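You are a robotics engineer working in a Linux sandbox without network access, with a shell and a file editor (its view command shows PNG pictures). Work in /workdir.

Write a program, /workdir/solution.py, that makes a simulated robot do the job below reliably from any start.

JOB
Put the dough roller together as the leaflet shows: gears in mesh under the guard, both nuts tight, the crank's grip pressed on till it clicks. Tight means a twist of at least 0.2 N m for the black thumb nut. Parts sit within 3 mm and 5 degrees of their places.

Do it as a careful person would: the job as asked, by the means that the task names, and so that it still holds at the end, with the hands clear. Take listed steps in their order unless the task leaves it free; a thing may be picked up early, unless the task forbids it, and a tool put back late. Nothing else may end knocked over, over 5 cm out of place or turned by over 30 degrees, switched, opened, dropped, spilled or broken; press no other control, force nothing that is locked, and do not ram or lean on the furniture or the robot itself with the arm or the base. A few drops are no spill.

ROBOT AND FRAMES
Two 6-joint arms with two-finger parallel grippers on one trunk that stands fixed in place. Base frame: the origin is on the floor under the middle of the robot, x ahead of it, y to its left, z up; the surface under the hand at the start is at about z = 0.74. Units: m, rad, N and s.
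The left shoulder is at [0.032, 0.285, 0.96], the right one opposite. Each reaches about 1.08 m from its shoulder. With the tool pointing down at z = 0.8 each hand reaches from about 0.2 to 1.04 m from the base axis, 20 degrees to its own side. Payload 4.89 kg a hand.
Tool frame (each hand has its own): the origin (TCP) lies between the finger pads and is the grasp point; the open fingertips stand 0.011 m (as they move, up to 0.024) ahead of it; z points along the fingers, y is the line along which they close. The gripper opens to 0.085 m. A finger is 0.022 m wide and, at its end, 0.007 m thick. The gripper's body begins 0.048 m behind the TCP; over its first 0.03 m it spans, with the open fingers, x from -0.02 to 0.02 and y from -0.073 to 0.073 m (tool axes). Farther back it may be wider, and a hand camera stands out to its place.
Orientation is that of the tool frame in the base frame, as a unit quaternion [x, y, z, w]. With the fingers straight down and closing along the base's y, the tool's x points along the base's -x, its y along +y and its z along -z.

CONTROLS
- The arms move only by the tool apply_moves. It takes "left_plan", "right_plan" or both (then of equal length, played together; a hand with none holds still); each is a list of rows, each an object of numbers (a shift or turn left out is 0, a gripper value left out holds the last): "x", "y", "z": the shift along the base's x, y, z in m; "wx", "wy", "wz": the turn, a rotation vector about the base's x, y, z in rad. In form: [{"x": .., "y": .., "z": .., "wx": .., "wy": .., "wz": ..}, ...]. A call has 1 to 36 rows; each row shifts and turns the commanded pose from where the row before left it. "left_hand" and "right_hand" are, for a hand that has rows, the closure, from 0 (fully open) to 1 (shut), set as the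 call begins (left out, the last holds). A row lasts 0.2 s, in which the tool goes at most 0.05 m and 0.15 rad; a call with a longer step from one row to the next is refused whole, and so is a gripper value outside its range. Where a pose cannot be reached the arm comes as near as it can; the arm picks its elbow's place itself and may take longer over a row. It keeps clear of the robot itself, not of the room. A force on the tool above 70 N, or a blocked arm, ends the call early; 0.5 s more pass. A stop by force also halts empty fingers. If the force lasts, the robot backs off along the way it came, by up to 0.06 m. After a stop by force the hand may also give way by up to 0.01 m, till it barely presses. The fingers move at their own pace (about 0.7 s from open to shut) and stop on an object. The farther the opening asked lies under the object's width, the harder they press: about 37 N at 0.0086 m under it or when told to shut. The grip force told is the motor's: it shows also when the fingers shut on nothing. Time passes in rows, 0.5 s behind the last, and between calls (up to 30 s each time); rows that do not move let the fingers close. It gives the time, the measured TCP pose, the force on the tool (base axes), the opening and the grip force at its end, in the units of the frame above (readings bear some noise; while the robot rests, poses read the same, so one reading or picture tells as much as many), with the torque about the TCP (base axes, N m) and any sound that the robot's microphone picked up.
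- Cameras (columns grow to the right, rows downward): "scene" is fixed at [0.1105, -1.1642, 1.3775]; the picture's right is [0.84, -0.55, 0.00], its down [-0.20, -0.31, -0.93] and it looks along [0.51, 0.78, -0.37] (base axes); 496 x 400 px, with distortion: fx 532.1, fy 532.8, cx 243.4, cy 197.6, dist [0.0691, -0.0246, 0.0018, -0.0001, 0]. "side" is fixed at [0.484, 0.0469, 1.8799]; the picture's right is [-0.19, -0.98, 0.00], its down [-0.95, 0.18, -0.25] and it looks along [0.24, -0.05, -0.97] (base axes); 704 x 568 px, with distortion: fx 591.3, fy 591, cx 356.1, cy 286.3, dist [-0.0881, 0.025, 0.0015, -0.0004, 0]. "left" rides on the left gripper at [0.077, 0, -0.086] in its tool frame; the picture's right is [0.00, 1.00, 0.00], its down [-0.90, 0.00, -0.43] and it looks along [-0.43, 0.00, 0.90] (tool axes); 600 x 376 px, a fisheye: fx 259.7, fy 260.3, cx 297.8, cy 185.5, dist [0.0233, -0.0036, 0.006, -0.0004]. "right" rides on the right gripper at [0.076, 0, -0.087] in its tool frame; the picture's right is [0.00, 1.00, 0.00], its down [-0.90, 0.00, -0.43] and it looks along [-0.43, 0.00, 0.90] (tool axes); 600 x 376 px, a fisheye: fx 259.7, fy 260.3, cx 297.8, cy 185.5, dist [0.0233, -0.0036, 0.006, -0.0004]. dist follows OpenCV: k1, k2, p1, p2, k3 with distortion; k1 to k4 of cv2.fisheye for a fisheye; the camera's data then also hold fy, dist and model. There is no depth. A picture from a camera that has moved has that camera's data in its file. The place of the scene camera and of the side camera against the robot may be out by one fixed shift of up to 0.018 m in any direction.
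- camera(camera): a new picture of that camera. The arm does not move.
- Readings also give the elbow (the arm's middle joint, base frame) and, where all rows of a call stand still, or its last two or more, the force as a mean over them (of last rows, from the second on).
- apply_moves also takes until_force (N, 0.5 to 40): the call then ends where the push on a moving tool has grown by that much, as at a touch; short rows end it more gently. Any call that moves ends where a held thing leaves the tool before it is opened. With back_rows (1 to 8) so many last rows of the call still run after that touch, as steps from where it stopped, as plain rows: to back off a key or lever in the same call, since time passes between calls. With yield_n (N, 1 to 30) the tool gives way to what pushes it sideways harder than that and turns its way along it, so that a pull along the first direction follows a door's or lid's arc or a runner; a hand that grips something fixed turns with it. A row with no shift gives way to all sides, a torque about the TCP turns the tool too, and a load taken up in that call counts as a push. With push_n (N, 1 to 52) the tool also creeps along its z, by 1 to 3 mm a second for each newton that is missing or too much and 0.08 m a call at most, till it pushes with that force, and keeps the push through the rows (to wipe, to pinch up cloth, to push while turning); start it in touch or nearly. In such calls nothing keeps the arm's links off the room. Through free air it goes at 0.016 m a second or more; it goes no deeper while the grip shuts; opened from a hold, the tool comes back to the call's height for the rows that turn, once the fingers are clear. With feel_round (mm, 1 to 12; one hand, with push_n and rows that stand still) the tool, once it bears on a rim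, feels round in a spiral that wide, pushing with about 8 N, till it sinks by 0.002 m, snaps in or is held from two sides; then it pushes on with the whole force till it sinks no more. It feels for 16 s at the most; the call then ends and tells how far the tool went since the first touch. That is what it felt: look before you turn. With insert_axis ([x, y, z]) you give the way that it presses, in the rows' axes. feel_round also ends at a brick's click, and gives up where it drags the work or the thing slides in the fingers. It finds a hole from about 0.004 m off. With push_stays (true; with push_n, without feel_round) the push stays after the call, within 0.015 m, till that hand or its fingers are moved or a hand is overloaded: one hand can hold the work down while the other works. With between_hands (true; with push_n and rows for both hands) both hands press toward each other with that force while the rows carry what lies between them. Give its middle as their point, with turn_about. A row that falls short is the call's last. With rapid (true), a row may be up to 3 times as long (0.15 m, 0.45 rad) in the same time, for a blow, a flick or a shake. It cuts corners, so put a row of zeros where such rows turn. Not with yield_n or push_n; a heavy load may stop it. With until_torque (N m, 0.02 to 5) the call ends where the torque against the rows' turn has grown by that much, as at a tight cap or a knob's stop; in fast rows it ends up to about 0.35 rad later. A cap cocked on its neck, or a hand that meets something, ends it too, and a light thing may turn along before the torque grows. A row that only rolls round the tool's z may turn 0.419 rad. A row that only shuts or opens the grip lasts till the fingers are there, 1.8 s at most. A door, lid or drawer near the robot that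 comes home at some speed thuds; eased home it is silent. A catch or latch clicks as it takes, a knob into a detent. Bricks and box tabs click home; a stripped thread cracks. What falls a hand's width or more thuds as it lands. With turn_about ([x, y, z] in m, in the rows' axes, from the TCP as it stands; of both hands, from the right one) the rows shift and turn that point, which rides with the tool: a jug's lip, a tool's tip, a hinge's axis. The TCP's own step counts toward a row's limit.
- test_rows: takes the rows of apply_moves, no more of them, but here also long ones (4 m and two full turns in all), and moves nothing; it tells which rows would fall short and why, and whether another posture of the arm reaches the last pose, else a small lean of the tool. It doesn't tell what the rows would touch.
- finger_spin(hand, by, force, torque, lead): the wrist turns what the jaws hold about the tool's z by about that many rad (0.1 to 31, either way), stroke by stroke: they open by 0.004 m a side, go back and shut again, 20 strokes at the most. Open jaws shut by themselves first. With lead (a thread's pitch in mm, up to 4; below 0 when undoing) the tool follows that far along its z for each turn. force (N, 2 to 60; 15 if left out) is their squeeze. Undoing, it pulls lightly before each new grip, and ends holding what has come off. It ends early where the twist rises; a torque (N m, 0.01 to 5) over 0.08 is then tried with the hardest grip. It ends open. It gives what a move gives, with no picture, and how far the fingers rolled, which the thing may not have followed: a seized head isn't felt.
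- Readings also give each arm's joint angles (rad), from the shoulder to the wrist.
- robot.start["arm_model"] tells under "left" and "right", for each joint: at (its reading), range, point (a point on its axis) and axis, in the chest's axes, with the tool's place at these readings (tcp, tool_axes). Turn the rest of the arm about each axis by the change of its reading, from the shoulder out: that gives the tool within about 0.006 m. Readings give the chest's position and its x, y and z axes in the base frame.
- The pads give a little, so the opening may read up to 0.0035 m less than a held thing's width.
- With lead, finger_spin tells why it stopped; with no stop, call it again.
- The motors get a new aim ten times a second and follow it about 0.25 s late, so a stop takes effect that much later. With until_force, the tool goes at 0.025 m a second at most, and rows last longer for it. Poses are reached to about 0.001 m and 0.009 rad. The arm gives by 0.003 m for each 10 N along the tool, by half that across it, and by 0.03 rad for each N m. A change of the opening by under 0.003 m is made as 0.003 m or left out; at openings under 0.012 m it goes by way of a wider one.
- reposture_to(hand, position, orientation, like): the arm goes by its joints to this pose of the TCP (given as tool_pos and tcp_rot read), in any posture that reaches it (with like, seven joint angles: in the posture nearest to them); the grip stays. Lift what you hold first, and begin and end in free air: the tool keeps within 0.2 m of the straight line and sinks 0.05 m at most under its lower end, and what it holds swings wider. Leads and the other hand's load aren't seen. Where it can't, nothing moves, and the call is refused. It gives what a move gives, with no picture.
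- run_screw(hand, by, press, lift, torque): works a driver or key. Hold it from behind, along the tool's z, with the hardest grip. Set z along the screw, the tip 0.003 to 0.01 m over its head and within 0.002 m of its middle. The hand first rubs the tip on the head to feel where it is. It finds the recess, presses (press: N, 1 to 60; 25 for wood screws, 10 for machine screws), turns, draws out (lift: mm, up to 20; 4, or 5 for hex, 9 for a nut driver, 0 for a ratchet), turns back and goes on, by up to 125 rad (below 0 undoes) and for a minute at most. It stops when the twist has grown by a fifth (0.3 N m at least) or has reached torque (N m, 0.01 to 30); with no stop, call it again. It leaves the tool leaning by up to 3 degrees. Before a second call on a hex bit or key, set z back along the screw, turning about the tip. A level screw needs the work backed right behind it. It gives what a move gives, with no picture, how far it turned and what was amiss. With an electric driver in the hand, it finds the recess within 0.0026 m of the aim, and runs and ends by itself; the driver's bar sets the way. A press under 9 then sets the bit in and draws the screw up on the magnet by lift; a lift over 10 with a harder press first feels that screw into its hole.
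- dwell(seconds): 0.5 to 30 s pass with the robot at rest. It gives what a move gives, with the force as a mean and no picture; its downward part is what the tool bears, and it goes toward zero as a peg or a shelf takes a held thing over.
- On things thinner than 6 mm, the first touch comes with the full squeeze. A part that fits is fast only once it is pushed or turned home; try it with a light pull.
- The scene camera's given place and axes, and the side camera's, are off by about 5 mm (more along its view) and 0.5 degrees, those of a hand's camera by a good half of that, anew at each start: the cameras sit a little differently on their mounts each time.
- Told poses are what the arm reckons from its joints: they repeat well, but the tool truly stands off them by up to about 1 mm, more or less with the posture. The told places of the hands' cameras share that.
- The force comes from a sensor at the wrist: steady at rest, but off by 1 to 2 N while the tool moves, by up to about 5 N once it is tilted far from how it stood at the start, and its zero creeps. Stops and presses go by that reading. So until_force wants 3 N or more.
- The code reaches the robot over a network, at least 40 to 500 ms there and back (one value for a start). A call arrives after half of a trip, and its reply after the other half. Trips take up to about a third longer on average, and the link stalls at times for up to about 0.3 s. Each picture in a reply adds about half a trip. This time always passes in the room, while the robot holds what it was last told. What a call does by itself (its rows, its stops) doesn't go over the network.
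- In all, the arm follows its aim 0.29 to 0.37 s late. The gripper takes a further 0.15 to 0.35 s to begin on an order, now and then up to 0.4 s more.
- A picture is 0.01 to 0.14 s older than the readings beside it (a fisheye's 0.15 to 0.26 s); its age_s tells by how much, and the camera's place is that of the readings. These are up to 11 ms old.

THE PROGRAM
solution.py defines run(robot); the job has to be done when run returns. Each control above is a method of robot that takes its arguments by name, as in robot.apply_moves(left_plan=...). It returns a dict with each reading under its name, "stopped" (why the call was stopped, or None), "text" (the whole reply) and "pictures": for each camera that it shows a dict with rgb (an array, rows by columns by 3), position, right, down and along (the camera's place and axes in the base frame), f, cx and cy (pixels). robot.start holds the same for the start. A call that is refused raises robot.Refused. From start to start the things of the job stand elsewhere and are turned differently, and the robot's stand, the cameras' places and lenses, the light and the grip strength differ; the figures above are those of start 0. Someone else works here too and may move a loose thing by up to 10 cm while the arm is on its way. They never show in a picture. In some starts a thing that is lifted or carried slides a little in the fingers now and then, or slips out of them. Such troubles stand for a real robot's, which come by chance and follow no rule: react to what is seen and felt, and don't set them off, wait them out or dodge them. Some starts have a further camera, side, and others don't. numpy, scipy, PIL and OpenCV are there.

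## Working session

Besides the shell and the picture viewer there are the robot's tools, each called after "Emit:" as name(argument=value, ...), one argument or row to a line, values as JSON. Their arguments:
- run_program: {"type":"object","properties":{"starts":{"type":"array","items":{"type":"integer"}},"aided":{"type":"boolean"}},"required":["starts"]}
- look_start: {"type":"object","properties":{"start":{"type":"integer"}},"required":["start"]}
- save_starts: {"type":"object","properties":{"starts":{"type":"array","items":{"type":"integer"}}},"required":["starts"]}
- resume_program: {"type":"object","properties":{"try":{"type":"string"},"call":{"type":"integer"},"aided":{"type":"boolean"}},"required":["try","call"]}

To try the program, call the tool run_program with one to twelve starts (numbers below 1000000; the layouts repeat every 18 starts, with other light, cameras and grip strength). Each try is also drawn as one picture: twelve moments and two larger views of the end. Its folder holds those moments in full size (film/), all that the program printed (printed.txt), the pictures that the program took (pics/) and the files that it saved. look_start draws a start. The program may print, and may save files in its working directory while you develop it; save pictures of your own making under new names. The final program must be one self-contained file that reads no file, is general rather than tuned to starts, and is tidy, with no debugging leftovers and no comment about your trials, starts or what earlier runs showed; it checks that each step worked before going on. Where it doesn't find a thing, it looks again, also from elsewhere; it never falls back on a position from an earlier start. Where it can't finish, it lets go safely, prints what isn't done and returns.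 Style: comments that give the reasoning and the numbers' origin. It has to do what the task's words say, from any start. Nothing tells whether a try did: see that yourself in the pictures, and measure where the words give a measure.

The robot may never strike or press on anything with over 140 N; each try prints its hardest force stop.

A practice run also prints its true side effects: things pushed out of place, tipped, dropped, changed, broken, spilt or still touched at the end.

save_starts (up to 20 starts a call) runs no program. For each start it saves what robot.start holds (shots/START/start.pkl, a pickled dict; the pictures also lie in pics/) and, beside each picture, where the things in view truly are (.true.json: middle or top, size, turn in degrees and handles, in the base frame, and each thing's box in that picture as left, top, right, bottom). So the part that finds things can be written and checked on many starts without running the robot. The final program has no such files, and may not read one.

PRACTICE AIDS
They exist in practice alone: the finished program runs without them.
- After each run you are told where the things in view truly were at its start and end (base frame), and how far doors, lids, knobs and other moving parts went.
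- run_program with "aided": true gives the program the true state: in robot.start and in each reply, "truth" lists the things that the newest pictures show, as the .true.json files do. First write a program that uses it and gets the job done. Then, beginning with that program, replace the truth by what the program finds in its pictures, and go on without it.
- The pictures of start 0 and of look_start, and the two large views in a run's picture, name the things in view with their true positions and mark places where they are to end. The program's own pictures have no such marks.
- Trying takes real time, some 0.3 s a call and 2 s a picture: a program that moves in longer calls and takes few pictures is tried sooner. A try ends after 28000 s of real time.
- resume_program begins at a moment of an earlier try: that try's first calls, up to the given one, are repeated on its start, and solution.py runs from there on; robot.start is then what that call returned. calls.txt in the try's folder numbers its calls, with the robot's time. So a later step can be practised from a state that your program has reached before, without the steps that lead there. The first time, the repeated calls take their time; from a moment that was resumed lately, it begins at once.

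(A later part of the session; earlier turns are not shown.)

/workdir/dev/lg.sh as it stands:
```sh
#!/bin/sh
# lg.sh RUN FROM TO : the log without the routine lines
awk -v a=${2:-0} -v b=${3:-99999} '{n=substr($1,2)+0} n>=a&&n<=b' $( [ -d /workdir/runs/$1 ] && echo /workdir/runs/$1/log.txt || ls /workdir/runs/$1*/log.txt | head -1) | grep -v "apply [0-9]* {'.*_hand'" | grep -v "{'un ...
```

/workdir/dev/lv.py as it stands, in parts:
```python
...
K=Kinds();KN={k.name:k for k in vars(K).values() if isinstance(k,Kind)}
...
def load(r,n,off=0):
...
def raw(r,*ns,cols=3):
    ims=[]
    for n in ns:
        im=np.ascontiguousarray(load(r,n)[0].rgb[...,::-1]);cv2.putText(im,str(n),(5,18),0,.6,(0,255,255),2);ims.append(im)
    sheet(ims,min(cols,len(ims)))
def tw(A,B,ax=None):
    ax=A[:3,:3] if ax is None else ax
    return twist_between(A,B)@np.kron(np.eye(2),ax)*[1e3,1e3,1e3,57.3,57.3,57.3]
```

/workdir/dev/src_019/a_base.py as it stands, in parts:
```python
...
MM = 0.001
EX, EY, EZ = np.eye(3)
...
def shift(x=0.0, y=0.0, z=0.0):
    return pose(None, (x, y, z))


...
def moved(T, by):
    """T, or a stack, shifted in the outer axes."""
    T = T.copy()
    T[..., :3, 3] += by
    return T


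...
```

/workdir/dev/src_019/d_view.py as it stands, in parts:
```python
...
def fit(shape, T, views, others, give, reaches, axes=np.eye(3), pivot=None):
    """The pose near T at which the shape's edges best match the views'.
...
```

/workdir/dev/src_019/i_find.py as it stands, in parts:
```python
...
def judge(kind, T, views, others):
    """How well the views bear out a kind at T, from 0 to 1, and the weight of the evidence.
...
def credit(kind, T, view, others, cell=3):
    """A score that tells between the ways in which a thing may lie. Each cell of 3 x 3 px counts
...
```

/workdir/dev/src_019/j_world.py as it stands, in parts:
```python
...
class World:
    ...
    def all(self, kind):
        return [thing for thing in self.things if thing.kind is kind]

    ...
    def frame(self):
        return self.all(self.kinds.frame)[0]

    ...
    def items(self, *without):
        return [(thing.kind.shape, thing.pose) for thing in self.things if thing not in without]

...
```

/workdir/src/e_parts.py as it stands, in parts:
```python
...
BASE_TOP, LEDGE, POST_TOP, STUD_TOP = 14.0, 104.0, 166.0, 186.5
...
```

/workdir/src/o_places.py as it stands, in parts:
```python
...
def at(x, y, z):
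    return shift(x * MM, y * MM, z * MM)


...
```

```bash
cd /workdir; sed -n 175,243p src/i_find.py; cat dev/build.sh; cat dev/dbg.py 2>/dev/null | head -150; ls dev
```

```text
    matches = view.sample(view.colour(colour), pixels) / 255 - 0.5
    return (best - 0.4).sum() + (matches * view.sample(view.open_pixels, pixels, cv2.INTER_NEAREST)).sum()


def flipped(kind, T, rests):
    """The other ways in which a thing could lie in the same box, of those that are allowed."""
    middle = shift(*kind.shape.middle)
    for axis in np.eye(3):
        flip = middle @ turn(axis, 180) @ inverse(middle)
        if not kind.alike(flip, np.eye(4)):
            for S, rest in itertools.product(kind.turns, rests):
                # The turn from the resting pose has to be one about the vertical, or nearly.
                tip = T @ flip @ S @ inverse(rest)
                if tip[2, 2] > np.cos(np.radians(12)):
                    x, y, _ = apply(T, kind.shape.middle)
                    yield pose(levelled(tip)[:3, :3], (x, y, kind.footing(T) - kind.footing(rest))) @ rest
                    break


def refine(kind, T, views, others, off, rests=(), askew=0.15, lead=0.0):
    """Fits a thing that lies within off (mm) of T and within askew (mm and degrees) of its height
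    and level, also the other ways round that rests allow, over which earlier views give T a lead
    in credit. Returns the best pose, its quality and its lead."""
    give = (off, off, askew, askew, askew, 8)
    reaches = [reach for reach in (12, 8, 5, 3) if reach <= off] + [2, 1]
    T = fit(kind.shape, T, views, others, give, reaches)
    rivals = [T] + [fit(kind.shape, U, views, others, give, reaches[-3:]) for U in flipped(kind, T, rests)]
    if len(rivals) > 1:
        credits = np.array([sum(credit(kind, U, view, others) for view in views) + lead * (U is T) for U in rivals])
        T, lead = rivals[credits.argmax()], np.diff(np.sort(credits))[-1]
    return T, judge(kind, T, views, others)[0], lead


def fit_roll(kind, T, views, others, rolls):
    """A roller's pose, turned about its axis as its teeth show; the fit starts from each of the rolls."""
    rivals = [fit(kind.shape, T @ turn(EX, roll), views, others, (0.5, 0.3, 0.3, 5, 0.2, 0.2), (1.5, 1, 0.7),
                  T[:3, :3]) for roll in rolls]
    return max(rivals, key=lambda U: judge(kind, U, views, others)[1])


def calibrate(shape, T, views, others, mounts):
    """Fits the frame's pose and both cameras' mounts to many views of it; returns the pose.

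    Each view may also be off by itself a little, as the told tool pose is by up to 1 mm."""
    sizes = [(8, 8, 0.3, 0.03, 0.03, 3)] + [(4, 4, 4, 0.3, 0.3, 0.3)] * 2 + [(0.4, 0.4, 0.4, 0.04, 0.04, 0.04)] * len(views)
    prior = (1.5 / (np.array(sizes) * np.repeat([MM, np.pi / 180], 3))).ravel() ** 2
    total = np.zeros(len(prior))
    for count, reach in enumerate((9, 7, 5, 4, 3, 2, 2, 2)):
        if count % 3 == 0:
            edges = [view.visible_edges(shape, T, others) for view in views]
        blocks = []
        for k, (view, samples) in enumerate(zip(views, edges)):
            if len(samples[0]):
                points, rates, offsets, strength = view.edge_terms(T, samples, reach)
                rows = np.zeros((len(points), len(sizes), 6))
                rows[:, 0] = twist_rows(points, rates, T[:3, 3])
                rows[:, 1 + HANDS.index(view.name)] = rows[:, 3 + k] = \
                    -twist_rows(points, rates, view.camera[:3, 3]) @ np.kron(np.eye(2), view.camera[:3, :3])
                blocks.append(np.c_[rows.reshape(len(points), -1), offsets, strength])
        terms = np.concatenate(blocks)
        step, _ = robust_step(terms[:, :-2], *terms[:, -2:].T, max(0.5, reach / 3), prior, -total)
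        total += step
        frame_step, *steps = step.reshape(-1, 6)
        T = twisted(T, frame_step)
        for hand, twist in zip(HANDS, steps):
            mounts[hand] = mounts[hand] @ twisted(np.eye(4), twist)
        for view, twist in zip(views, steps[2:]):
            view.slack = view.slack @ twisted(np.eye(4), twist)
    return T
#!/bin/sh
# build.sh            final program;  build.sh -d [state.pkl] [more files]   with the harness
cd /workdir
if [ "$1" = "-d" ]; then shift; cat src/*.py dev/debug.py > solution.py
  case "$1" in *.pkl) echo "RESUME = '$(realpath $1)'" >> solution.py; shift;; esac
  for f in "$@"; do cat $f >> solution.py; done
else cat src/*.py "$@" | grep -v "#DBG" > solution.py; fi
python3 -m py_compile solution.py && rm -rf __pycache__
build.sh
c0.py
cal8.pkl
cam.py
col.py
core.py
debug.py
det.py
dry.py
dry_a.txt
dry_b.txt
e1.py
ed.py
exp1.py
exp2.py
explore.py
fit1.pkl
fit1.py
fit2.pkl
fit2.py
hx.py
kin0.py
lg.sh
lib0.py
lv.py
m.png
m2.png
m3.png
mock.py
ortho.py
plan.py
pm.py
rv.py
sh.py
side0.png
side1.png
side2.png
src_017
src_019
src_old
st0.pkl
st17.pkl
st3.pkl
survey_run.py
t.py
t1.py
tri.py
truth.py
x1.py
x2.py
```

```bash
cd /workdir; cat > dev/t1.py <<'EOF'
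exec(open('/workdir/dev/lv.py').read())
for run,n in (('020_start29',297),):
    v,W=load(run,n)
    g=W.all(K.guard)[0]; fr=W.frame.pose; others=W.items(g)
    seat=at(107.5,0,BASE_TOP)
    for up in np.arange(0,19,3):
        T=fit(g.kind.shape, fr@moved(seat,up*MM*EZ),[v],others,(1,1,1,3,1,1),(3,2,1,0.7),fr[:3,:3])
        q,w=judge(g.kind,T,[v],others)
        print(up,round(q/g.kind.clarity,2),round(w,1),round(credit(g.kind,T,v,others),1),tw(fr@seat@shift(*g.kind.shape.middle),T@shift(*g.kind.shape.middle),fr[:3,:3]).round(1))
raw('020_start29',274,282,286,290,297,326,cols=2)
EOF
python3 dev/t1.py
```

```text
0 0.71 12.5 448.7 [-0.  -1.3  0.4 -1.6 -0.6 -0. ]
3 0.68 9.8 437.7 [ 0.7 -1.1  2.7 -1.8  0.3  0.1]
6 0.6 0.9 458.2 [ 0.1 -1.1  6.1 -1.7 -0.4 -0.1]
9 0.62 3.7 477.9 [ 0.  -1.   9.  -1.6 -0.5  0. ]
12 0.6 1.8 487.8 [ 0.  -1.  12.1 -1.7 -0.4 -0. ]
15 0.54 -4.9 494.2 [ 0.1 -0.8 15.  -1.7 -0.3 -0.1]
18 0.7 13.1 544.5 [-0.4 -0.8 18.8 -1.4 -1.1  0.2]
```

View /workdir/dev/m.png

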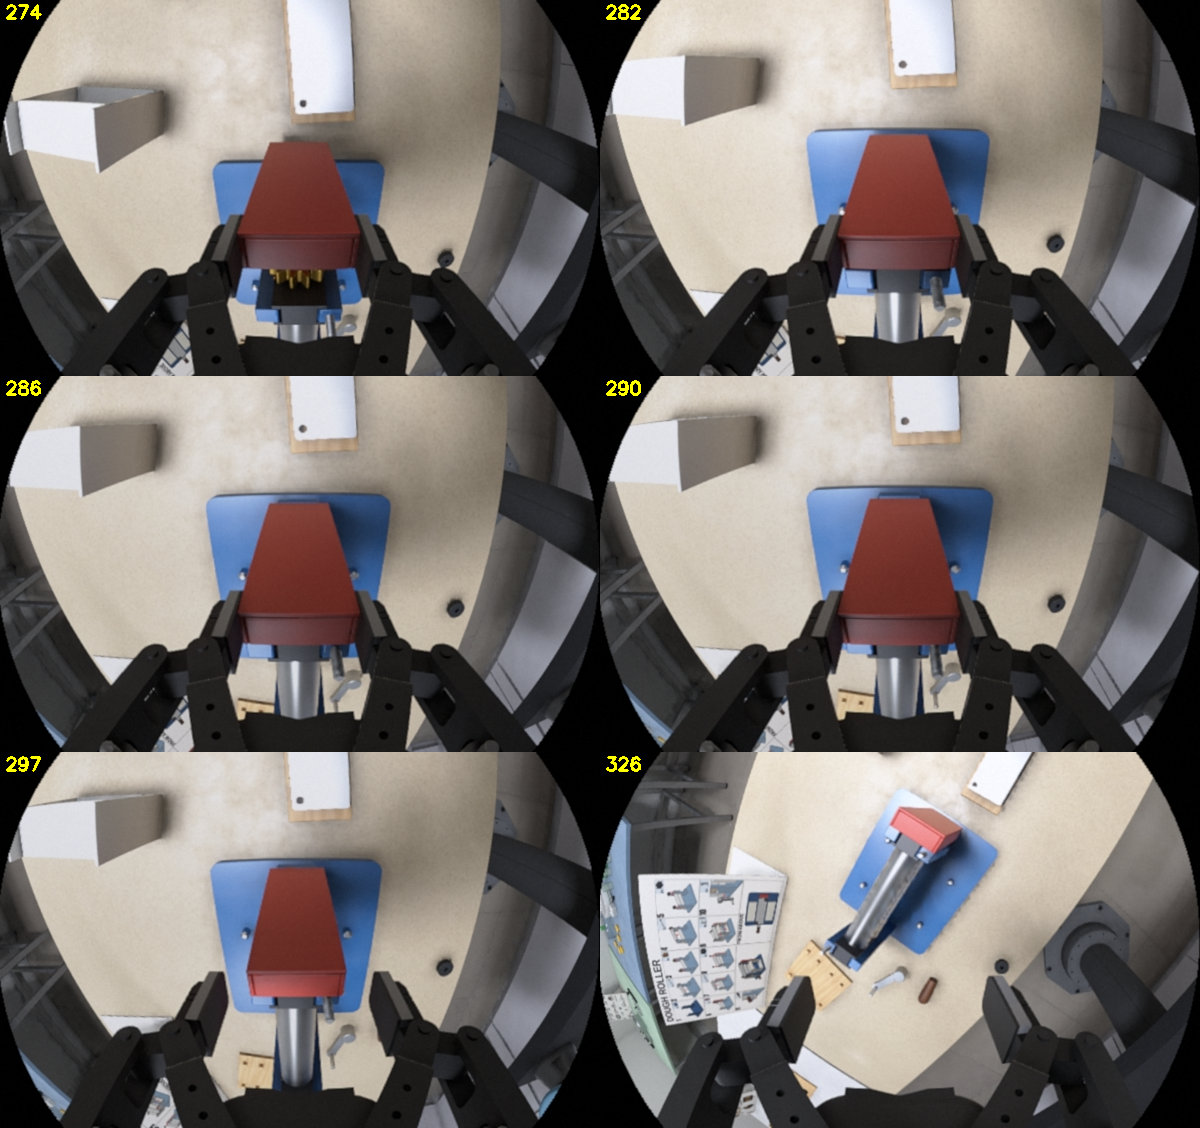

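```bash
cd /workdir; cat dev/debug.py; cat > dev/t2.py <<'EOF'
import re,glob,collections,numpy as np
H=collections.defaultdict(list);F=collections.defaultdict(list)
for f in sorted(glob.glob('/workdir/runs/0[12][09]_*/log.txt')):
    if '010' in f: continue
    kind=None
    for l in open(f):
        m=re.match(r'\[(\d+)\] +grab \w+ (.*) lean',l)
        if m: kind=m[2]
        m=re.match(r'\[(\d+)\] +HELD (\d) (-?\d+) (-?\d+) (SLID)? *\[(.*)\]',l)
        if m: H[kind].append((f.split('/')[3],int(m[1]),int(m[2]),int(m[3]),int(m[4]),bool(m[5]),np.array(m[6].split(),float)))
        m=re.match(r'\[(\d+)\] +fitted (.*) q([\d.]+)',l)
        if m: F[m[2]].append((float(m[3]),f.split('/')[3][9:],int(m[1])))
for k,v in F.items(): print(k,len(v),[f'{q}' + (f'({r}:{n})' if q<0.8 else '') for q,r,n in sorted(v)][:14],'median',np.median([q for q,_,_ in v]))
for k,v in H.items():
    print(k,len(v),'slid',sum(x[5] for x in v))
    s=[x for x in v if not x[5] and x[4]-x[3]>5 and (np.abs(x[6][:3]).max()>2 or abs(x[6][4])>4)]
    for x in s[:14]: print('    ',x[0][4:],x[1],x[2],x[3],x[4],x[6].round(1))
EOF
python3 dev/t2.py
```

```text
# ---- development harness ----
import pickle, time, os, traceback
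np.set_printoptions(precision=2, suppress=True, linewidth=200)
_LOG = open('log.txt', 'w'); _N = [0]; _J = []
def L(*a):
    print(f'[{_N[0]}]', *a, file=_LOG); _LOG.flush()
def _tw(A, B, axes=np.eye(3)):
    t = twist_between(A, B); return f'{t[:3] @ axes * 1e3} {np.degrees(t[3:] @ axes)}'
def _overlay(v, items, target=None, span=None, N=420, others=(), gamma=.75):
    eye = v.camera[:3, 3]
    if target is None: target = apply(items[0][1], items[0][0].middle)
    if span is None: span = max(items[0][0].radius * 2.3, .07)
    d = unit(target - eye); up = -v.camera[:3, 1]
    r = unit(np.cross(d, up)); dn = np.cross(d, r); g = (np.arange(N) - N / 2 + .5) * span / N
    uv = v.project(target + g[None, :, None] * r + g[:, None, None] * dn).astype(np.float32)
    im = cv2.remap(v.rgb, uv[..., 0], uv[..., 1], cv2.INTER_CUBIC); im = np.ascontiguousarray((255 * (im / 255.) ** gamma).astype(np.uint8)[..., ::-1])
    for k, (sh, T) in enumerate(items):
        P, _ = v.visible_edges(sh, T, [o for o in list(items) + list(others) if o[1] is not T]); Y = apply(T, P) - eye
        s = np.linalg.norm(target - eye) / np.maximum(Y @ d, 1e-3); q = np.c_[(Y @ r) * s, (Y @ dn) * s] * N / span + N / 2 - .5
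        for x in q[(np.abs(q) < 2 * N).all(1)]: cv2.circle(im, tuple(int(a) for a in x * 16), 15, [(0, 255, 0), (255, 0, 255)][min(k, 1)], -1, cv2.LINE_AA, 4)
    return im
def _shot(tag, v, thing):
    W = _J[0].world
    im = _overlay(v, [(thing.kind.shape, thing.pose), (W.frame.kind.shape, W.frame.pose)][:1 + (thing is not W.frame)], others=W.items(thing, W.frame))
    cv2.putText(im, f'{v.n} {tag}', (5, 18), 0, .6, (0, 255, 255), 2); cv2.imwrite(f'o_{v.n:03d}_{tag}.jpg', im)
class _Proxy:
    def __init__(s, robot): s.r = robot; s.Refused = robot.Refused; s.start = robot.start
    def __getattr__(s, name):
        f = getattr(s.r, name)
        def g(**k):
            try: r = f(**k)
            except s.Refused as e:
                L('REFUSED', name, e); raise
            _N[0] += 1
            if name != 'camera':
                hs = [h for h in HANDS if h + '_plan' in k or k.get('hand') == h]
                opts = {a: b for a, b in k.items() if not a.endswith('_plan')}
                if opts or r['stopped'] or r.get('heard'):
                    L('   .', name[:5], len(k.get(hs[0] + '_plan', ())) if hs else '', opts, f"t={r['clock']}", *[f"F{np.array(r[h + '_wrist_force'])} M{np.array(r[h + '_moment'])} w{r[h + '_grip_width']*1e3:.1f}" for h in hs], (r['stopped'] or '')[:160], r.get('heard') or '')
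                if name != 'apply_moves' or 'push_n' in k: L('   TEXT', [x for x in r['text'].split('\n') if x[:4] not in ('left', 'righ', 'ches', 'cloc')])
            return r
        return g
def _wrap(cls, name):
    def deco(w):
        f = getattr(cls, name); setattr(cls, name, lambda *a, **k: w(f, *a, **k))
    return deco
_Q = [0, 0]; _judge = judge
def judge(*a):
    _Q[:] = _judge(*a); return tuple(_Q)
_refine = refine
def refine(*a, **k):
    r = _refine(*a, **k); _Q[0] = r[1]; return r
@_wrap(Arms, 'look')
def _(f, s, hand, known):
    v = f(s, hand, known); v.n = _N[0]
    pickle.dump((hand, v.tool, v.opening, _state()), open(f'v_{v.n:03d}.pkl', 'wb'))
    return v
@_wrap(Arms, 'settle')
def _(f, s, hand, goal, *a, **k):
    n = _N[0]; r = f(s, hand, goal, *a, **k); L('  settle', _N[0] - n, _tw(goal, s.tool(hand))); return r
@_wrap(Eyes, 'measure')
def _(f, s, thing, views, off, *a):
    T = thing.pose; r = f(s, thing, views, off, *a); L('  measure', thing.kind.name, [v.n for v in views], r, f'q{_Q[0]/thing.kind.clarity:.2f} lead{thing.lead:.0f}', _tw(T, thing.pose)); _shot('m', views[-1], thing); return r
@_wrap(Eyes, 'locate_frame')
def _(f, s, view, *a):
    T = s.world.frame.pose
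    try: return f(s, view, *a)
    finally: L('  frame', f'q{_Q[0]/s.world.frame.kind.clarity:.2f}', _tw(T, s.world.frame.pose, T[:3, :3]))
@_wrap(Eyes, 'locate_held')
def _(f, s, hand, view, *a, **k):
    thing, T = s.mover.loads[hand]
    try: return f(s, hand, view, *a, **k)
    finally:
        m = shift(*thing.kind.shape.middle); L('  held', f'q{_Q[0]/thing.kind.clarity:.2f}', _tw(T @ m, s.mover.loads[hand][1] @ m)); _shot('h', view, thing)
@_wrap(Eyes, '_fit_held')
def _(f, s, hand, views):
    q, T, plain = r = f(s, hand, views); thing = s.mover.loads[hand][0]; _Q[0] = q * thing.kind.clarity
    if len(views) > 1:
        old, thing.pose = thing.pose, T; _shot('s', views[1], thing); thing.pose = old
    return r
@_wrap(Handler, 'set_aside')
def _(f, s, thing, *a):
    L('SET ASIDE', thing.kind.name); return f(s, thing, *a)
@_wrap(Eyes, 'locate_fitted')
def _(f, s, thing, view, seats):
    views = [view]; T = s.world.frame.pose @ seats[0]; q = f(s, thing, view, seats); L('  fitted', thing.kind.name, f'q{q/thing.kind.clarity:.2f}', _tw(T, thing.pose, s.world.frame.pose[:3, :3]), 'seat', (inverse(s.world.frame.pose) @ thing.pose)[:3, 3] * 1e3); _shot('f', views[-1], thing); return q
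@_wrap(Eyes, 'crank_roll')
def _(f, *a):
    r = f(*a); L('  crank roll', round(r, 1)); return r
@_wrap(Eyes, 'hexagon_roll')
def _(f, *a):
    r = f(*a); L('  hexagon roll', round(r, 1)); return r
@_wrap(Eyes, 'find_again')
def _(f, s, thing):
    L('FIND AGAIN', thing.kind.name); T = thing.pose; r = f(s, thing); L('  found', _tw(T, thing.pose)); return r
@_wrap(Eyes, 'take_stock')
def _(f, s, *a):
    f(s, *a)
    for t in s.world.things: L('STOCK', t.kind.name, t.middle * 1e3, f'q{t.quality/t.kind.clarity:.2f}')
@_wrap(Handler, 'grab')
def _(f, s, hand, thing, grasp, width, play, *a, **k):
    t = thing.pose @ grasp; L(' grab', hand, thing.kind.name, f'lean{np.degrees(np.arccos(-t[2, 2] * .99999)):.0f} w{width*1e3:.1f} play{play*1e3:.0f}', apply(grasp, EZ * finger_lead(width)) * 1e3); return f(s, hand, thing, grasp, width, play, *a, **k)
@_wrap(Handler, 'set_down')
def _(f, s, hand, stop):
    L(' set_down', hand, stop.pose[:3, 3] * 1e3); return f(s, hand, stop)
@_wrap(Siting, 'choose')
def _(f, s):
    t = time.process_time(); site = f(s); L('SITE', 'stay' if site is None else _tw(s.world.frame.pose, site), f'cpu{time.process_time()-t:.0f}'); return site
@_wrap(Job, 'persist')
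def _(f, s, step, *a):
    def logged(*a):
        pickle.dump(_state(), open(f's_{_N[0]:03d}.pkl', 'wb'))
        L('STEP', step.__name__, getattr(a[0], 'name', '') if a else '', f"t={s.arms.reading['clock']} cpu{time.process_time():.0f}")
        try: return step(*a)
        except Setback as e:
            L('SETBACK', str(e)[:200], '<', ' '.join(x.name for x in traceback.extract_tb(e.__traceback__) if x.name not in ('_', '<lambda>', 'logged')), '>'); _S.append(str(e)[:50]); raise
    if RESUME and a and a[0].filled and s.fast(a[0]): return
    return f(s, logged, *a)
_S = []
def _state():
    J = _J[0]; W = J.world; ix = W.things.index
    return dict(things=[(t.kind.name, t.pose, t.seat, t.fallen) for t in W.things], mounts=dict(J.arms.mounts), told=J.arms.told_mounts, bounds=W.bounds, aim=dict(J.arms.aim),
                places=[(ix(p.thing) if p.thing in W.things else None, p.seat) for p in J.places], loads={h: l and (ix(l[0]), l[1]) for h, l in J.mover.loads.items()}, grasps=dict(J.handler.grasps), tight=[J.places.index(p) for p in J.tight_nuts], sounds=list(J.arms.sounds))
def _restore(J, st):
    W = J.world; K = {k.name: k for k in vars(J.kinds).values() if isinstance(k, Kind)}; W.unseen = []; W.things = []
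    for n, T, seat, fallen in st['things']:
        t = Thing(K[n], T); t.seat, t.fallen = seat, fallen; W.things.append(t)
    J.arms.mounts.update(st['mounts']); J.arms.told_mounts = st['told']; W.bounds = st['bounds']; J.arms.aim.update(st['aim']); J.handler.grasps.update(st['grasps'])
    for p, (i, seat) in zip(J.places, st['places']): p.thing, p.seat = None if i is None else W.things[i], seat
    J.tight_nuts = [J.places[k] for k in st.get('tight', (8, 9))]; J.arms.sounds = st.get('sounds', [])
    for h, l in st['loads'].items(): J.mover.loads[h] = l and (W.things[l[0]], l[1])
@_wrap(Job, '__init__')
def _(f, s, robot):
    f(s, robot); _J[:] = [s]
    if RESUME:
        _restore(s, pickle.load(open(RESUME, 'rb'))); _N[0] = int(RESUME.split('_')[-1][:-4]); s.prepare = lambda: None
        if s.world.fitted: Siting.arrange = lambda s: None
_run = run
def run(robot):
    try: _run(_Proxy(robot))
    except Exception:
        L(traceback.format_exc()); print(traceback.format_exc()[-600:])
    J = _J[0]; L('END', f"t={J.arms.reading['clock']} cpu{time.process_time():.0f}", J.arms.sounds); pickle.dump(_state(), open(f's_{_N[0]:03d}.pkl', 'wb'))
    print('calls', _N[0], 'setbacks', _S)
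RESUME = None
drive roller 14 ['1.15', '1.2', '1.27', '1.34', '1.41', '1.42', '1.42', '1.47', '1.47', '1.51', '1.56', '1.63', '1.74', '1.75'] median 1.4449999999999998
bronze block 30 ['0.47(24:190)', '0.65(34:124)', '0.72(35:181)', '0.74(24:161)', '0.74(26:140)', '0.74(29:148)', '0.76(33:126)', '0.77(23:164)', '0.77(30:156)', '0.77(30:183)', '0.8', '0.82', '0.83', '0.88'] median 0.885
top roller 14 ['1.21', '1.32', '1.33', '1.37', '1.42', '1.42', '1.43', '1.49', '1.52', '1.54', '1.56', '1.57', '1.61', '1.64'] median 1.46
keeper 30 ['0.84', '0.84', '0.9', '0.93', '0.95', '0.95', '0.99', '1.0', '1.02', '1.07', '1.07', '1.1', '1.11', '1.13'] median 1.14
guard 29 ['0.23(27:653)', '0.29(32:794)', '0.38(28:540)', '0.52(33:526)', '0.7(29:297)', '0.84', '1.03', '1.03', '1.03', '1.09', '1.12', '1.12', '1.14', '1.15'] median 1.16
top plate 25 ['0.7(33:526)', '0.76(18:591)', '0.82', '0.82', '0.83', '0.84', '0.85', '0.87', '0.98', '1.0', '1.03', '1.04', '1.05', '1.05'] median 1.05
thumb nut 50 ['0.46(24:553)', '0.52(32:794)', '0.56(27:653)', '0.58(23:650)', '0.62(33:526)', '0.67(18:591)', '0.73(35:384)', '0.77(22:621)', '0.87', '0.92', '0.94', '0.95', '0.99', '0.99'] median 1.05
dough table 51 ['1.07', '1.09', '1.09', '1.12', '1.12', '1.15', '1.15', '1.16', '1.19', '1.19', '1.2', '1.22', '1.23', '1.23'] median 1.35
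crank 26 ['0.0(22:621)', '0.0(34:625)', '0.49(33:526)', '0.64(22:621)', '0.69(34:625)', '0.72(21:507)', '0.73(33:464)', '0.85', '0.87', '0.88', '0.89', '0.89', '0.91', '0.91'] median 0.91
crank grip 59 ['0.0(21:597)', '0.0(21:597)', '0.0(22:621)', '0.0(34:625)', '0.0(35:626)', '0.0(35:626)', '0.06(18:591)', '0.07(28:540)', '0.08(27:653)', '0.09(35:628)', '0.13(21:603)', '0.18(18:591)', '0.18(35:626)', '0.19(18:593)'] median 0.87
crank grip 56 slid 0
drive roller 34 slid 1
bronze block 150 slid 7
     start18 167 1 163 169 [-0.8 -0.   2.2  0.  -1.3  0.1]
     start18 171 1 156 165 [-1.   0.   2.2  0.1 -1.4  0.1]
     start32 115 1 103 126 [-0.8  0.   1.2 -0.1 -5.5 -0. ]
     start32 121 1 104 127 [-0.6  0.   0.7 -0.2 -6.1 -0. ]
     start32 124 2 141 171 [-0.2  0.1  0.4 -0.5 -5.7 -0.1]
     start32 128 1 107 129 [-0.8  0.1  1.  -0.4 -6.1 -0. ]
     start32 130 2 143 175 [-0.4  0.1  0.8 -0.7 -5.9 -0.1]
     start32 133 1 101 127 [-0.6  0.1  0.3 -0.3 -7.9 -0. ]
     start32 137 1 113 132 [-1.4  0.1  1.6 -0.3 -5.9  0. ]
     start32 139 2 147 180 [-0.5  0.1  0.6 -0.3 -5.8  0.1]
     start32 143 1 103 128 [-1.6  0.   1.8 -0.3 -5.8  0.1]
     start32 149 1 108 131 [-1.4  0.1  1.5 -0.3 -5.9  0. ]
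     start32 151 2 138 175 [-0.4  0.1  0.4 -0.5 -5.9 -0.2]
     start32 157 1 104 126 [-1.5  0.1  1.6 -0.3 -5.9  0.1]
top roller 34 slid 0
keeper 73 slid 0
     start23 246 1 106 112 [ 3.4 -0.2 -3.8  0.3  2.7 -0.3]
     start27 216 1 112 120 [-2.  -0.   1.9  0.2  6.2 -0.1]
     start27 219 1 110 116 [ 1.2 -0.2 -2.3  0.2 -0.6 -0.3]
     start27 248 1 49 69 [ 8.7 -0.1 10.4  0.2 10.4 -0.1]
     start32 446 1 112 118 [ 2.8 -0.1 -2.7  0.1  4.2 -0.2]
     start32 472 1 119 126 [-2.9  0.   3.7  0.2 -1.   0. ]
     start33 200 1 96 102 [ 0.6  0.  -0.3  0.   7.5 -0. ]
guard 36 slid 0
     start21 284 1 423 515 [ 0.3  0.  15.4 -0.  -3.8 -0.2]
     start21 289 1 422 531 [ 0.  -0.  18.8  0.1 -1.4 -0.1]
     start29 274 1 474 563 [-0.6  0.1  7.6  0.1  1.5 -0.1]
     start29 278 1 467 551 [-0.3  0.1  7.2 -0.   1.4 -0.1]
     start29 282 1 498 588 [-0.   0.1  6.7  0.1  1.8  0.4]
     start29 286 1 558 662 [-0.2  0.   6.3  0.1  2.3  0.3]
     start29 290 1 597 698 [0.1 0.1 6.2 0.1 2.6 0.3]
top plate 77 slid 3
     start29 461 1 33 51 [-1.3  0.3  2.5 -0.   2.2 -0.4]
thumb nut 61 slid 0
     start26 379 1 81 91 [-5.  -0.1  5.6  0.1 -5.2  0. ]
     start35 400 1 93 103 [-5.   0.   4.7 -0.  -8.7 -0. ]
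dough table 69 slid 2
crank 87 slid 1
     start26 504 1 1 8 [ 2.3  1.  -3.3 -0.8  1.6 -1. ]
```

```bash
cd /workdir; dev/lg.sh 019_start21 272 300 170; echo; dev/lg.sh 020_start27 238 262 170; python3 - <<'EOF'
import glob,cv2,numpy as np
fs=['019_start21/o_284_h','019_start21/o_289_h','019_start21/o_296_f','020_start27/o_248_h','020_start32/o_115_h','020_start32/o_124_s','020_start34/o_144_h','020_start34/o_149_h','019_start26/o_379_h']
ims=[]
for f in fs:
    p=glob.glob(f'/workdir/runs/{f}.jpg')
    ims.append(cv2.imread(p[0]) if p else np.zeros((420,420,3),np.uint8))
cv2.imwrite('/workdir/dev/m.png',np.vstack([np.hstack(ims[i:i+3]) for i in (0,3,6)]))
EOF
dev/lg.sh 020_start34 116 160 170
```

```text
[275] measure guard [273, 275] True q1.20 lead61 [-0.28 -0.84 0.01] [-0.01 0.01 0.11]
[275] grab left guard lean0 w54.8 play9 [ 0. 0. 122.]
[278] measure guard [278] True q1.30 lead107 [0.13 0.15 0.01] [ 0. 0.06 -0.58]
[284] frame q1.07 [-0.14 -0.4 -0.09] [-0.02 -0.02 -0.03]
[284] HELD 1 423 515 [ 0.34 0.01 15.45 -0.03 -3.75 -0.15]
[284] held q1.25 [ 0.05 -0.01 -0.02] [0.04 0.27 0.1 ]
[287] settle 3 [-0.44 0.05 -0.79] [-0.18 -0.37 0.04]
[289] frame q1.14 [ 0.2 -0.12 -0.1 ] [0.01 0.01 0.02]
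[289] HELD 1 422 531 [ 0.05 -0.01 18.77 0.06 -1.45 -0.13]
[289] held q1.26 [0.12 0.05 0.26] [-0.04 0.18 0.09]
[292] settle 3 [-0.76 -0.31 -0.54] [-0.22 -0.19 0.1 ]
[293] . apply 24 {'uf': 8.0} t=859.0 F[-0.3 0.1 1.3] M[ 0.06 -0.09 0.02] w54.8 stopped in row 24 (left hand): FORCE
[293] enter [0. 0. 0. 0.] 0.7
[296] frame q0.99 [-0.04 0.13 0.04] [-0.01 0. 0.02]
[296] fitted guard q1.29 [-0.53 0.14 0.46] [-0.07 -0.15 0.17] seat [106.97 0.14 14.46]
[296] STEP do top plate t=863.5 cpu66

[239] measure keeper [239] True q1.54 lead0 [-0.12 -0.53 0.01] [ 0.01 -0.01 -0.22]
[245] frame q1.22 [0.04 0.07 0.51] [-0.01 0.02 -0. ]
[245] HELD 1 46 50 [ 1.35 -0.12 11.01 0.04 -13.8 -0.22]
[245] held q0.90 [-0.55 -0.01 -0.15] [ 0.17 -0.08 0.16]
[246] settle 1 [ 0.33 -0.16 -0.12] [0.08 0.12 0.25]
[248] frame q1.22 [-0.18 -0.23 -0.03] [-0.01 0. 0.02]
[248] HELD 1 49 69 [ 8.7 -0.1 10.38 0.15 10.44 -0.07]
[248] held q0.89 [-0.22 0.04 0.01] [-0.06 -0.44 0.1 ]
[251] settle 3 [0.47 0.05 0.07] [-0.13 -0.05 0.26]
[252] . apply 35 {'uf': 8.0} t=754.8 F[-3.6 2. 4.5] M[-0.16 -0.01 0.02] w20.7 
[252] enter [0. 0. 0. 0.] -0.6
[255] frame q1.27 [ 0.14 -0. -0.21] [0.01 0. 0.03]
[255] fitted keeper q1.13 [0.18 0.12 0.01] [ 0.68 -0.04 0.19] seat [-81.82 0.12 140.81]
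[255] STEP do guard t=759.6 cpu67
[260] measure guard [258, 260] True q1.20 lead98 [ 0.93 0.7 -0.03] [-0.03 -0.02 0.22]
[260] grab right guard lean15 w54.8 play9 [ 1.55 0. 128.2 ]
[116] frame q1.07 [ 0.15 -0.21 0.09] [-0. -0.01 -0.04]
[116] HELD 1 149 149 [-0.57 -0. 0.7 -0.01 0.68 0.02]
[116] held q1.12 [ 0.03 0.11 -0.09] [ 0.09 -0.16 -0.01]
[119] settle 3 [-0.07 -0.42 -0.18] [-0.21 -0.22 -0.04]
[120] . apply 36 {'uf': 8.0} t=355.4 F[ 3.3 -1.7 0.1] M[ 0.08 -0.15 -0.02] w20.9 
[121] . apply 35 {'uf': 8.0} t=363.1 F[ 3.3 -1.5 5.5] M[ 0.14 -0.17 -0.03] w20.9 
[121] enter [0. 0. 0. 0.] -0.7
[124] frame q1.12 [-0.2 0.16 0.13] [ 0. -0. 0.01]
[124] fitted bronze block q0.65 [-0.14 -0.14 -0.25] [-0.29 0.13 -0.01] seat [ 81.86 -0.14 104.55]
[124] STEP do bronze block at the crank's end t=367.9 cpu50
[129] measure bronze block [127, 129] True q1.10 lead58 [0.1 0.02 0.02] [ 0.01 0. -0.03]
[129] grab right bronze block lean0 w20.9 play9 [ 0. 0. 19.4]
[132] measure bronze block [132] True q1.18 lead53 [0.15 0.29 0. ] [0.01 0. 0.1 ]
[138] frame q1.10 [ 0.47 0.28 -0.45] [ 0.01 0. -0.06]
[138] HELD 1 123 164 [-1.18 0.03 3.86 0.17 -1.96 -0.3 ]
[138] held q0.89 [1.41 0.61 0.52] [-0.15 1.29 0.2 ]
[141] settle 3 [0.27 0.34 0.68] [ 0.07 0.03 -0.03]
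[143] frame q1.08 [-0.13 -0.02 0.12] [-0. -0.01 0.03]
[143] HELD 1 101 136 [-0.97 0.01 3.4 -0.03 -2.4 -0.18]
[143] held q0.87 [-0.18 0.05 0.3 ] [ 0.21 0.3 -0.15]
[144] settle 1 [ 0.03 -0.49 0.27] [0.22 0.1 0.09]
[145] . apply 36 {'uf': 8.0} t=423.6 F[-0.1 -0.5 -0.3] M[ 0.05 -0.04 -0.01] w20.9 
[146] . apply 35 {'uf': 8.0} t=430.6 F[ 0.3 -1.1 1.4] M[0.17 0.05 0. ] w20.9 stopped in row 32 (right hand): FORCE
[146] enter [0. 0. 0. 0.] 3.4
[148] frame q1.09 [-0.04 -0.06 -0.13] [0.01 0.01 0.06]
[148] HELD 1 98 141 SLID [-2.36 -0.06 2.95 -0. -6.09 -0.18]
[151] side 151 [-217. 112.96 89.61] [-0.69 -0.25 -0.38 0.01 0.06 0.04]
[151] HELD 2 147 181 [-0.56 0.08 0.67 -0.25 -5.97 -0.2 ]
[151] held q1.00 [0.14 0.05 2.18] [ 0.2 3.79 -0.11]
[152] settle 1 [-0.01 -0.03 0.35] [-0.02 -0.1 0.01]
[153] frame q1.11 [-0.19 -0.22 0.03] [-0.02 -0.01 -0.07]
[153] HELD 1 115 142 [-1.27 -0.03 1.37 -0.01 -6.1 -0.05]
[153] held q0.93 [0.05 0.18 0.21] [-0.14 0.69 -0.3 ]
[156] settle 3 [ 0.06 -0.25 0.04] [ 0.02 -0.01 -0.07]
[157] . apply 36 {'uf': 8.0} t=460.9 F[-2.3 0.8 1.3] M[0.11 0.12 0.06] w20.9 stopped in row 22 (right hand): FORCE
[157] enter [0. 0. 0. 0.] 48.3
[159] frame q1.11 [ 0.13 0.4 -0.05] [-0. -0. 0.03]
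[159] HELD 1 118 146 [-1.2 -0.02 1.16 0.04 -6.17 -0. ]
```

View /workdir/dev/m.png

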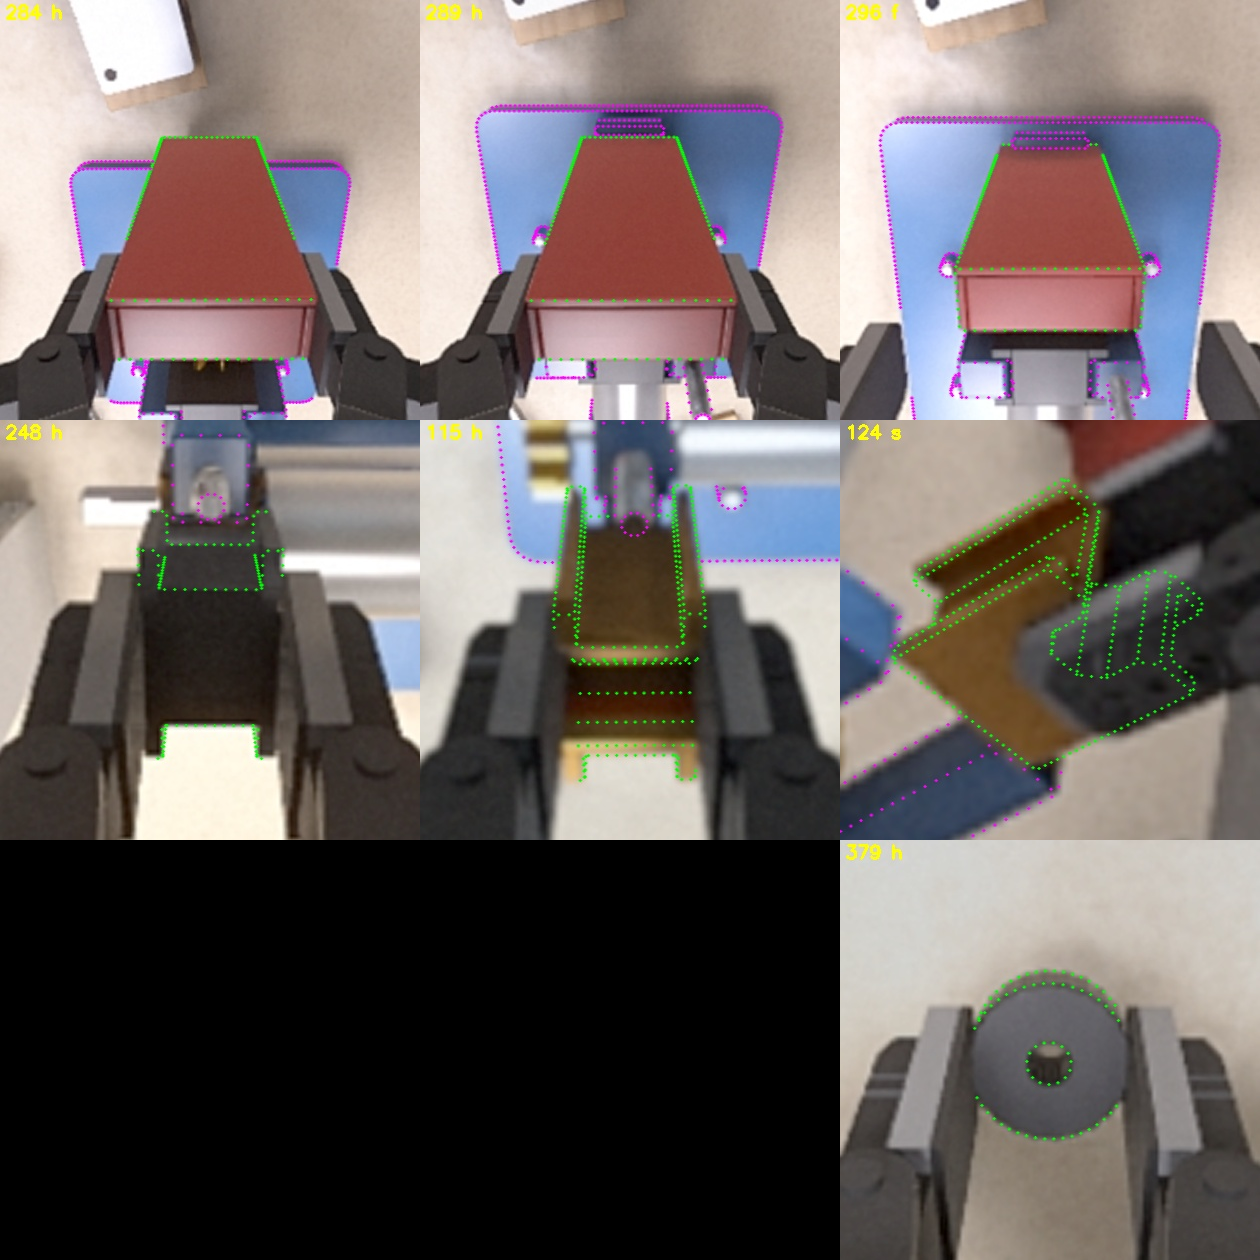

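```bash
cd /workdir; cat src/b_shape.py; cat dev/core.py; nproc
```

```text
# ---------------------------------------------------------------------------------------------
# Shapes: unions of convex solids. They are given in mm and kept in metres.
# ---------------------------------------------------------------------------------------------

def along_axis(u, v, w, axis):
    """Points from section coordinates (u, v) and a run w along the axis 'x', 'y' or 'z'."""
    u, v, w = np.broadcast_arrays(u, v, w)
    return np.stack({"x": (w, u, v), "y": (u, w, v), "z": (u, v, w)}[axis], -1) * MM


class Solid:
    """A convex body with its straight edges, its round edges and, if turned, its mantle."""

    def __init__(self, corners, lines=(), rings=(), mantle=None):
        self.corners, self.lines, self.rings, self.mantle = corners, lines, rings, mantle
        planes = ConvexHull(corners).equations
        self.planes = planes[np.unique(planes.round(5) + 0.0, axis=0, return_index=True)[1]]


def prism(section, start, end, axis="z"):
    u, v = np.array(section, float).T
    low, high = along_axis(u, v, start, axis), along_axis(u, v, end, axis)
    before, after = unit(low - np.roll(low, 1, 0)), unit(np.roll(low, -1, 0) - low)
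    sharp = (before * after).sum(1) < 0.8
    lines = [*zip(low, np.roll(low, 1, 0)), *zip(high, np.roll(high, 1, 0)),
             *zip(low[sharp], high[sharp])]
    return Solid(np.r_[low, high], lines)


def box(x0, x1, y0, y1, z0, z1):
    return prism([(x0, y0), (x1, y0), (x1, y1), (x0, y1)], z0, z1)


def rounded(x0, x1, y0, y1, radius):
    corners = [(x1 - radius, y1 - radius), (x0 + radius, y1 - radius),
               (x0 + radius, y0 + radius), (x1 - radius, y0 + radius)]
    return [(x + radius * np.cos(a), y + radius * np.sin(a))
            for k, (x, y) in enumerate(corners) for a in np.radians(90 * k + np.arange(4) * 30)]


def ring(radius, at, centre=(0, 0), axis="z"):
    return along_axis(*centre, at, axis), np.eye(3)["xyz".index(axis)], radius * MM


def lathe(profile, centre=(0, 0), axis="z", creases=(0, -1)):
    """A convex turned body from (run, radius) pairs; creases tells which of them show as edges."""
    run, radius = np.array(profile, float).T
    angle = np.arange(12)[:, None] * np.pi / 6
    corners = along_axis(centre[0] + radius * np.cos(angle), centre[1] + radius * np.sin(angle),
                         run, axis).reshape(-1, 3)
    rings = [ring(r, w, centre, axis) for w, r in profile]
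    return Solid(corners, (), [rings[k] for k in creases], rings)


def stack_planes(solids):
    """All planes as one array (solid, face, 4), padded with planes that hold everything."""
    planes = np.zeros((len(solids), max(len(s.planes) for s in solids), 4))
    planes[..., 3] = -10.0
    for row, solid in zip(planes, solids):
        row[:len(solid.planes)] = solid.planes
    return planes


class Shape:
    """Solids, plus sample points on the edges and mantles that a camera can make out."""

    def __init__(self, solids, holes=(), step=2.0):
        self.solids, self.planes = solids, stack_planes(solids)
        self.corners = np.concatenate([s.corners for s in solids])
        self.low, self.high = self.corners.min(0), self.corners.max(0)
        self.middle = (self.low + self.high) / 2
        self.radius = np.linalg.norm(self.corners - self.middle, axis=1).max()
        self.boxes = [((s.corners.min(0) + s.corners.max(0)) / 2, np.ptp(s.corners, axis=0) / 2) for s in solids]
        self.step = step * MM
        self._sample_edges(holes)
        self._sample_mantles()

    def _spread(self, length):
        count = max(1, int(length / self.step + 0.4))
        return (np.arange(count)[:, None] + 0.5) / count

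    def _ring_samples(self, centre, axis, radius):
        u, v = np.roll(axis, 1), np.roll(axis, 2)
        angle = 2 * np.pi * self._spread(max(2 * np.pi * radius, 12 * self.step))
        return np.c_[centre + radius * (np.cos(angle) * u + np.sin(angle) * v),
                     np.cos(angle) * v - np.sin(angle) * u]

    def _sample_edges(self, holes):
        straight = [np.zeros((0, 6))]
        for a, b in (line for s in self.solids for line in s.lines):
            points = a + (b - a) * self._spread(np.linalg.norm(b - a))
            straight.append(np.c_[points, np.tile(unit(b - a), (len(points), 1))])
        straight = np.concatenate(straight)
        # An edge that lies in a flat face of the union, or inside it, does not show.
        u = unit(np.cross(straight[:, 3:], (0.31, 0.52, 0.8)))
        v = np.cross(straight[:, 3:], u)
        filled = sum(self.distance(straight[:, :3] + 0.2 * MM * (np.cos(a) * u + np.sin(a) * v)) < 0
                     for a in np.arange(16) * np.pi / 8)
        rings = [r for s in self.solids for r in s.rings] + list(holes)
        self.edges = np.concatenate([straight[(filled != 8) & (filled < 14)]]
                                    + [self._ring_samples(*r) for r in rings])

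    def _sample_mantles(self):
        rows = [np.zeros((0, 8))]
        for mantle in (s.mantle for s in self.solids if s.mantle):
            for (a, axis, ra), (b, _, rb) in zip(mantle, mantle[1:]):
                run = (b - a) @ axis
                t = self._spread(abs(run))
                rows.append(np.c_[a + (b - a) * t, np.tile(axis, (len(t), 1)), ra + (rb - ra) * t,
                                  np.full(len(t), (rb - ra) / run)])
        self.mantles = np.concatenate(rows)

    def distance(self, points):
        """Distance to the nearest face plane: exact before a face, too small beside a corner."""
        flat = self.planes.reshape(-1, 4)
        heights = (flat[:, :3] @ points.T + flat[:, 3:]).reshape(*self.planes.shape[:2], -1)
        return heights.max(1).min(0)

    def outline(self, eye):
        """Points and tangents of all edges, and of the mantles' outlines as seen from eye."""
        centre, axis, radius, slope = np.split(self.mantles, [3, 6, 7], 1)
        run = ((eye - centre) * axis).sum(1, keepdims=True)
        across = eye - centre - run * axis
        cosine = (radius + slope * run) / (np.linalg.norm(across, axis=1, keepdims=True) + 1e-9)
        real = np.abs(cosine[:, 0]) < 0.98
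        u = unit(across)
        v = np.cross(axis, u) * np.sqrt(np.maximum(0, 1 - cosine ** 2))
        rows = [np.c_[centre + radius * out, unit(axis + slope * out)][real]
                for out in (cosine * u + v, cosine * u - v)]
        return np.split(np.concatenate([self.edges] + rows), 2, 1)

    def hides(self, eye, points, grow=-0.15 * MM):
        """Whether the line from eye to each point passes through the shape, grown by so much."""
        hidden = np.zeros(len(points), bool)
        sight = points - eye
        nearest = np.clip(sight @ (self.middle - eye) / (sight ** 2).sum(1), 0, 1)
        close = np.linalg.norm(eye + nearest[:, None] * sight - self.middle, axis=1) < self.radius + 0.005
        if close.any():
            flat = self.planes.reshape(-1, 4).astype(np.float32)
            rate = flat[:, :3] @ sight[close].T.astype(np.float32) + np.float32(1e-12)
            meet = -(flat[:, :3] @ eye + flat[:, 3] - grow).astype(np.float32)[:, None] / rate
            size = (*self.planes.shape[:2], -1)
            enter = np.where(rate < 0, meet, 0).reshape(size).max(1)
            leave = np.where(rate > 0, meet, 1).reshape(size).min(1)
            hidden[close] = (np.maximum(enter, 0) < np.minimum(leave, 1)).any(0)
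        return hidden
import glob,pickle,json
L=lambda *a:None
for _f in sorted(x.split('/')[-1][:-3] for x in glob.glob('/workdir/src/*.py')): exec(compile(open(f'/workdir/src/{_f}.py').read(),_f,'exec'))
def tool_of(r,h): return pose(Rotation.from_quat(r[h+'_tcp_rot']).as_matrix(),r[h+'_tool_pos'])
S0=pickle.load(open('/workdir/shots/0/start.pkl','rb'))
NOM={h:inverse(tool_of(S0,h))@View(h,S0['pictures'][h],{}).told for h in HANDS}
def loadv(fn,mounts):
    p,r=pickle.load(open(fn,'rb')); tag=fn.split('/')[-1][:-4]
    h='right' if tag[:2] in('gd','bd') or tag in('t_top','t_c','pl_top') else 'left'
    v=View(h,p,mounts,None,.085); v.tool=v.told@inverse(NOM[h]); v.tag=tag; return v
def overlay(v,items,target=None,span=None,N=600,others=(),gamma=.75,up=None):
    eye=v.camera[:3,3]
    if target is None: target=apply(items[0][1],items[0][0].middle)
    if span is None: span=items[0][0].radius*2.3
    d=unit(target-eye)
    if up is None: up=EZ if d[2]>-.95 else EX
    r=unit(np.cross(d,up)); dn=np.cross(d,r); g=(np.arange(N)-N/2+.5)*span/N
    uv=v.project(target+g[None,:,None]*r+g[:,None,None]*dn).astype(np.float32)
    im=cv2.remap(v.rgb,uv[...,0],uv[...,1],cv2.INTER_CUBIC); im=np.ascontiguousarray((255*(im/255.)**gamma).astype(np.uint8)[...,::-1])
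    for k,(sh,T) in enumerate(items):
        P,_=v.visible_edges(sh,T,[o for o in list(items)+list(others) if o[1] is not T]); Y=apply(T,P)-eye
        s=np.linalg.norm(target-eye)/np.maximum(Y@d,1e-3); q=np.c_[(Y@r)*s,(Y@dn)*s]*N/span+N/2-.5
        for x in q[(np.abs(q)<2*N).all(1)]: cv2.circle(im,tuple(int(a) for a in x*16),17,[(0,255,0),(255,0,255),(0,0,255),(255,255,0)][k%4],-1,cv2.LINE_AA,4)
    cv2.putText(im,getattr(v,'tag',''),(5,18),0,.6,(0,255,255),2); return im
def sheet(ims,cols,fn='m.png'):
    ims=list(ims)
    while len(ims)%cols: ims.append(np.zeros_like(ims[0]))
    cv2.imwrite('/workdir/dev/'+fn,np.vstack([np.hstack(ims[i:i+cols]) for i in range(0,len(ims),cols)]))

np.set_printoptions(precision=2,suppress=True,linewidth=170)
def truth_pose(K,t):
    n=t['name'];c=np.array(t['centre']);Z=lambda a:shift(c[0],c[1],.74)@turn(EZ,t['yaw']+a)
    if 'frame' in n:return K.frame,Z(0)@K.frame.first_rest
    if 'bronze' in n:return K.bronze,Z(0)@K.bronze.first_rest
    if 'keeper' in n:return K.keeper,Z(0)@K.keeper.first_rest
    if 'thumb' in n:return K.nut,Z(0)@K.nut.first_rest
    if 'dough' in n:return K.table,Z(0)@K.table.first_rest
    if 'top plate' in n:return K.plate,Z(0)@K.plate.first_rest
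    if 'roller crank' in n:return K.crank,Z(180)@K.crank.first_rest
    if 'guard' in n:return K.guard,Z(0)@K.guard.rests[0 if t['tilt']<45 else 1]
    if 'walnut' in n:return K.grip,Z(0)@K.grip.first_rest
    if 'long' in n:return K.drive,Z(-156)@K.drive.first_rest
    if 'short' in n:return K.top,Z(-159)@K.top.first_rest
    if 'board' in n and t['size'][0]>.2:return K.board,Z(0)@K.board.first_rest
    return None,None
2
```

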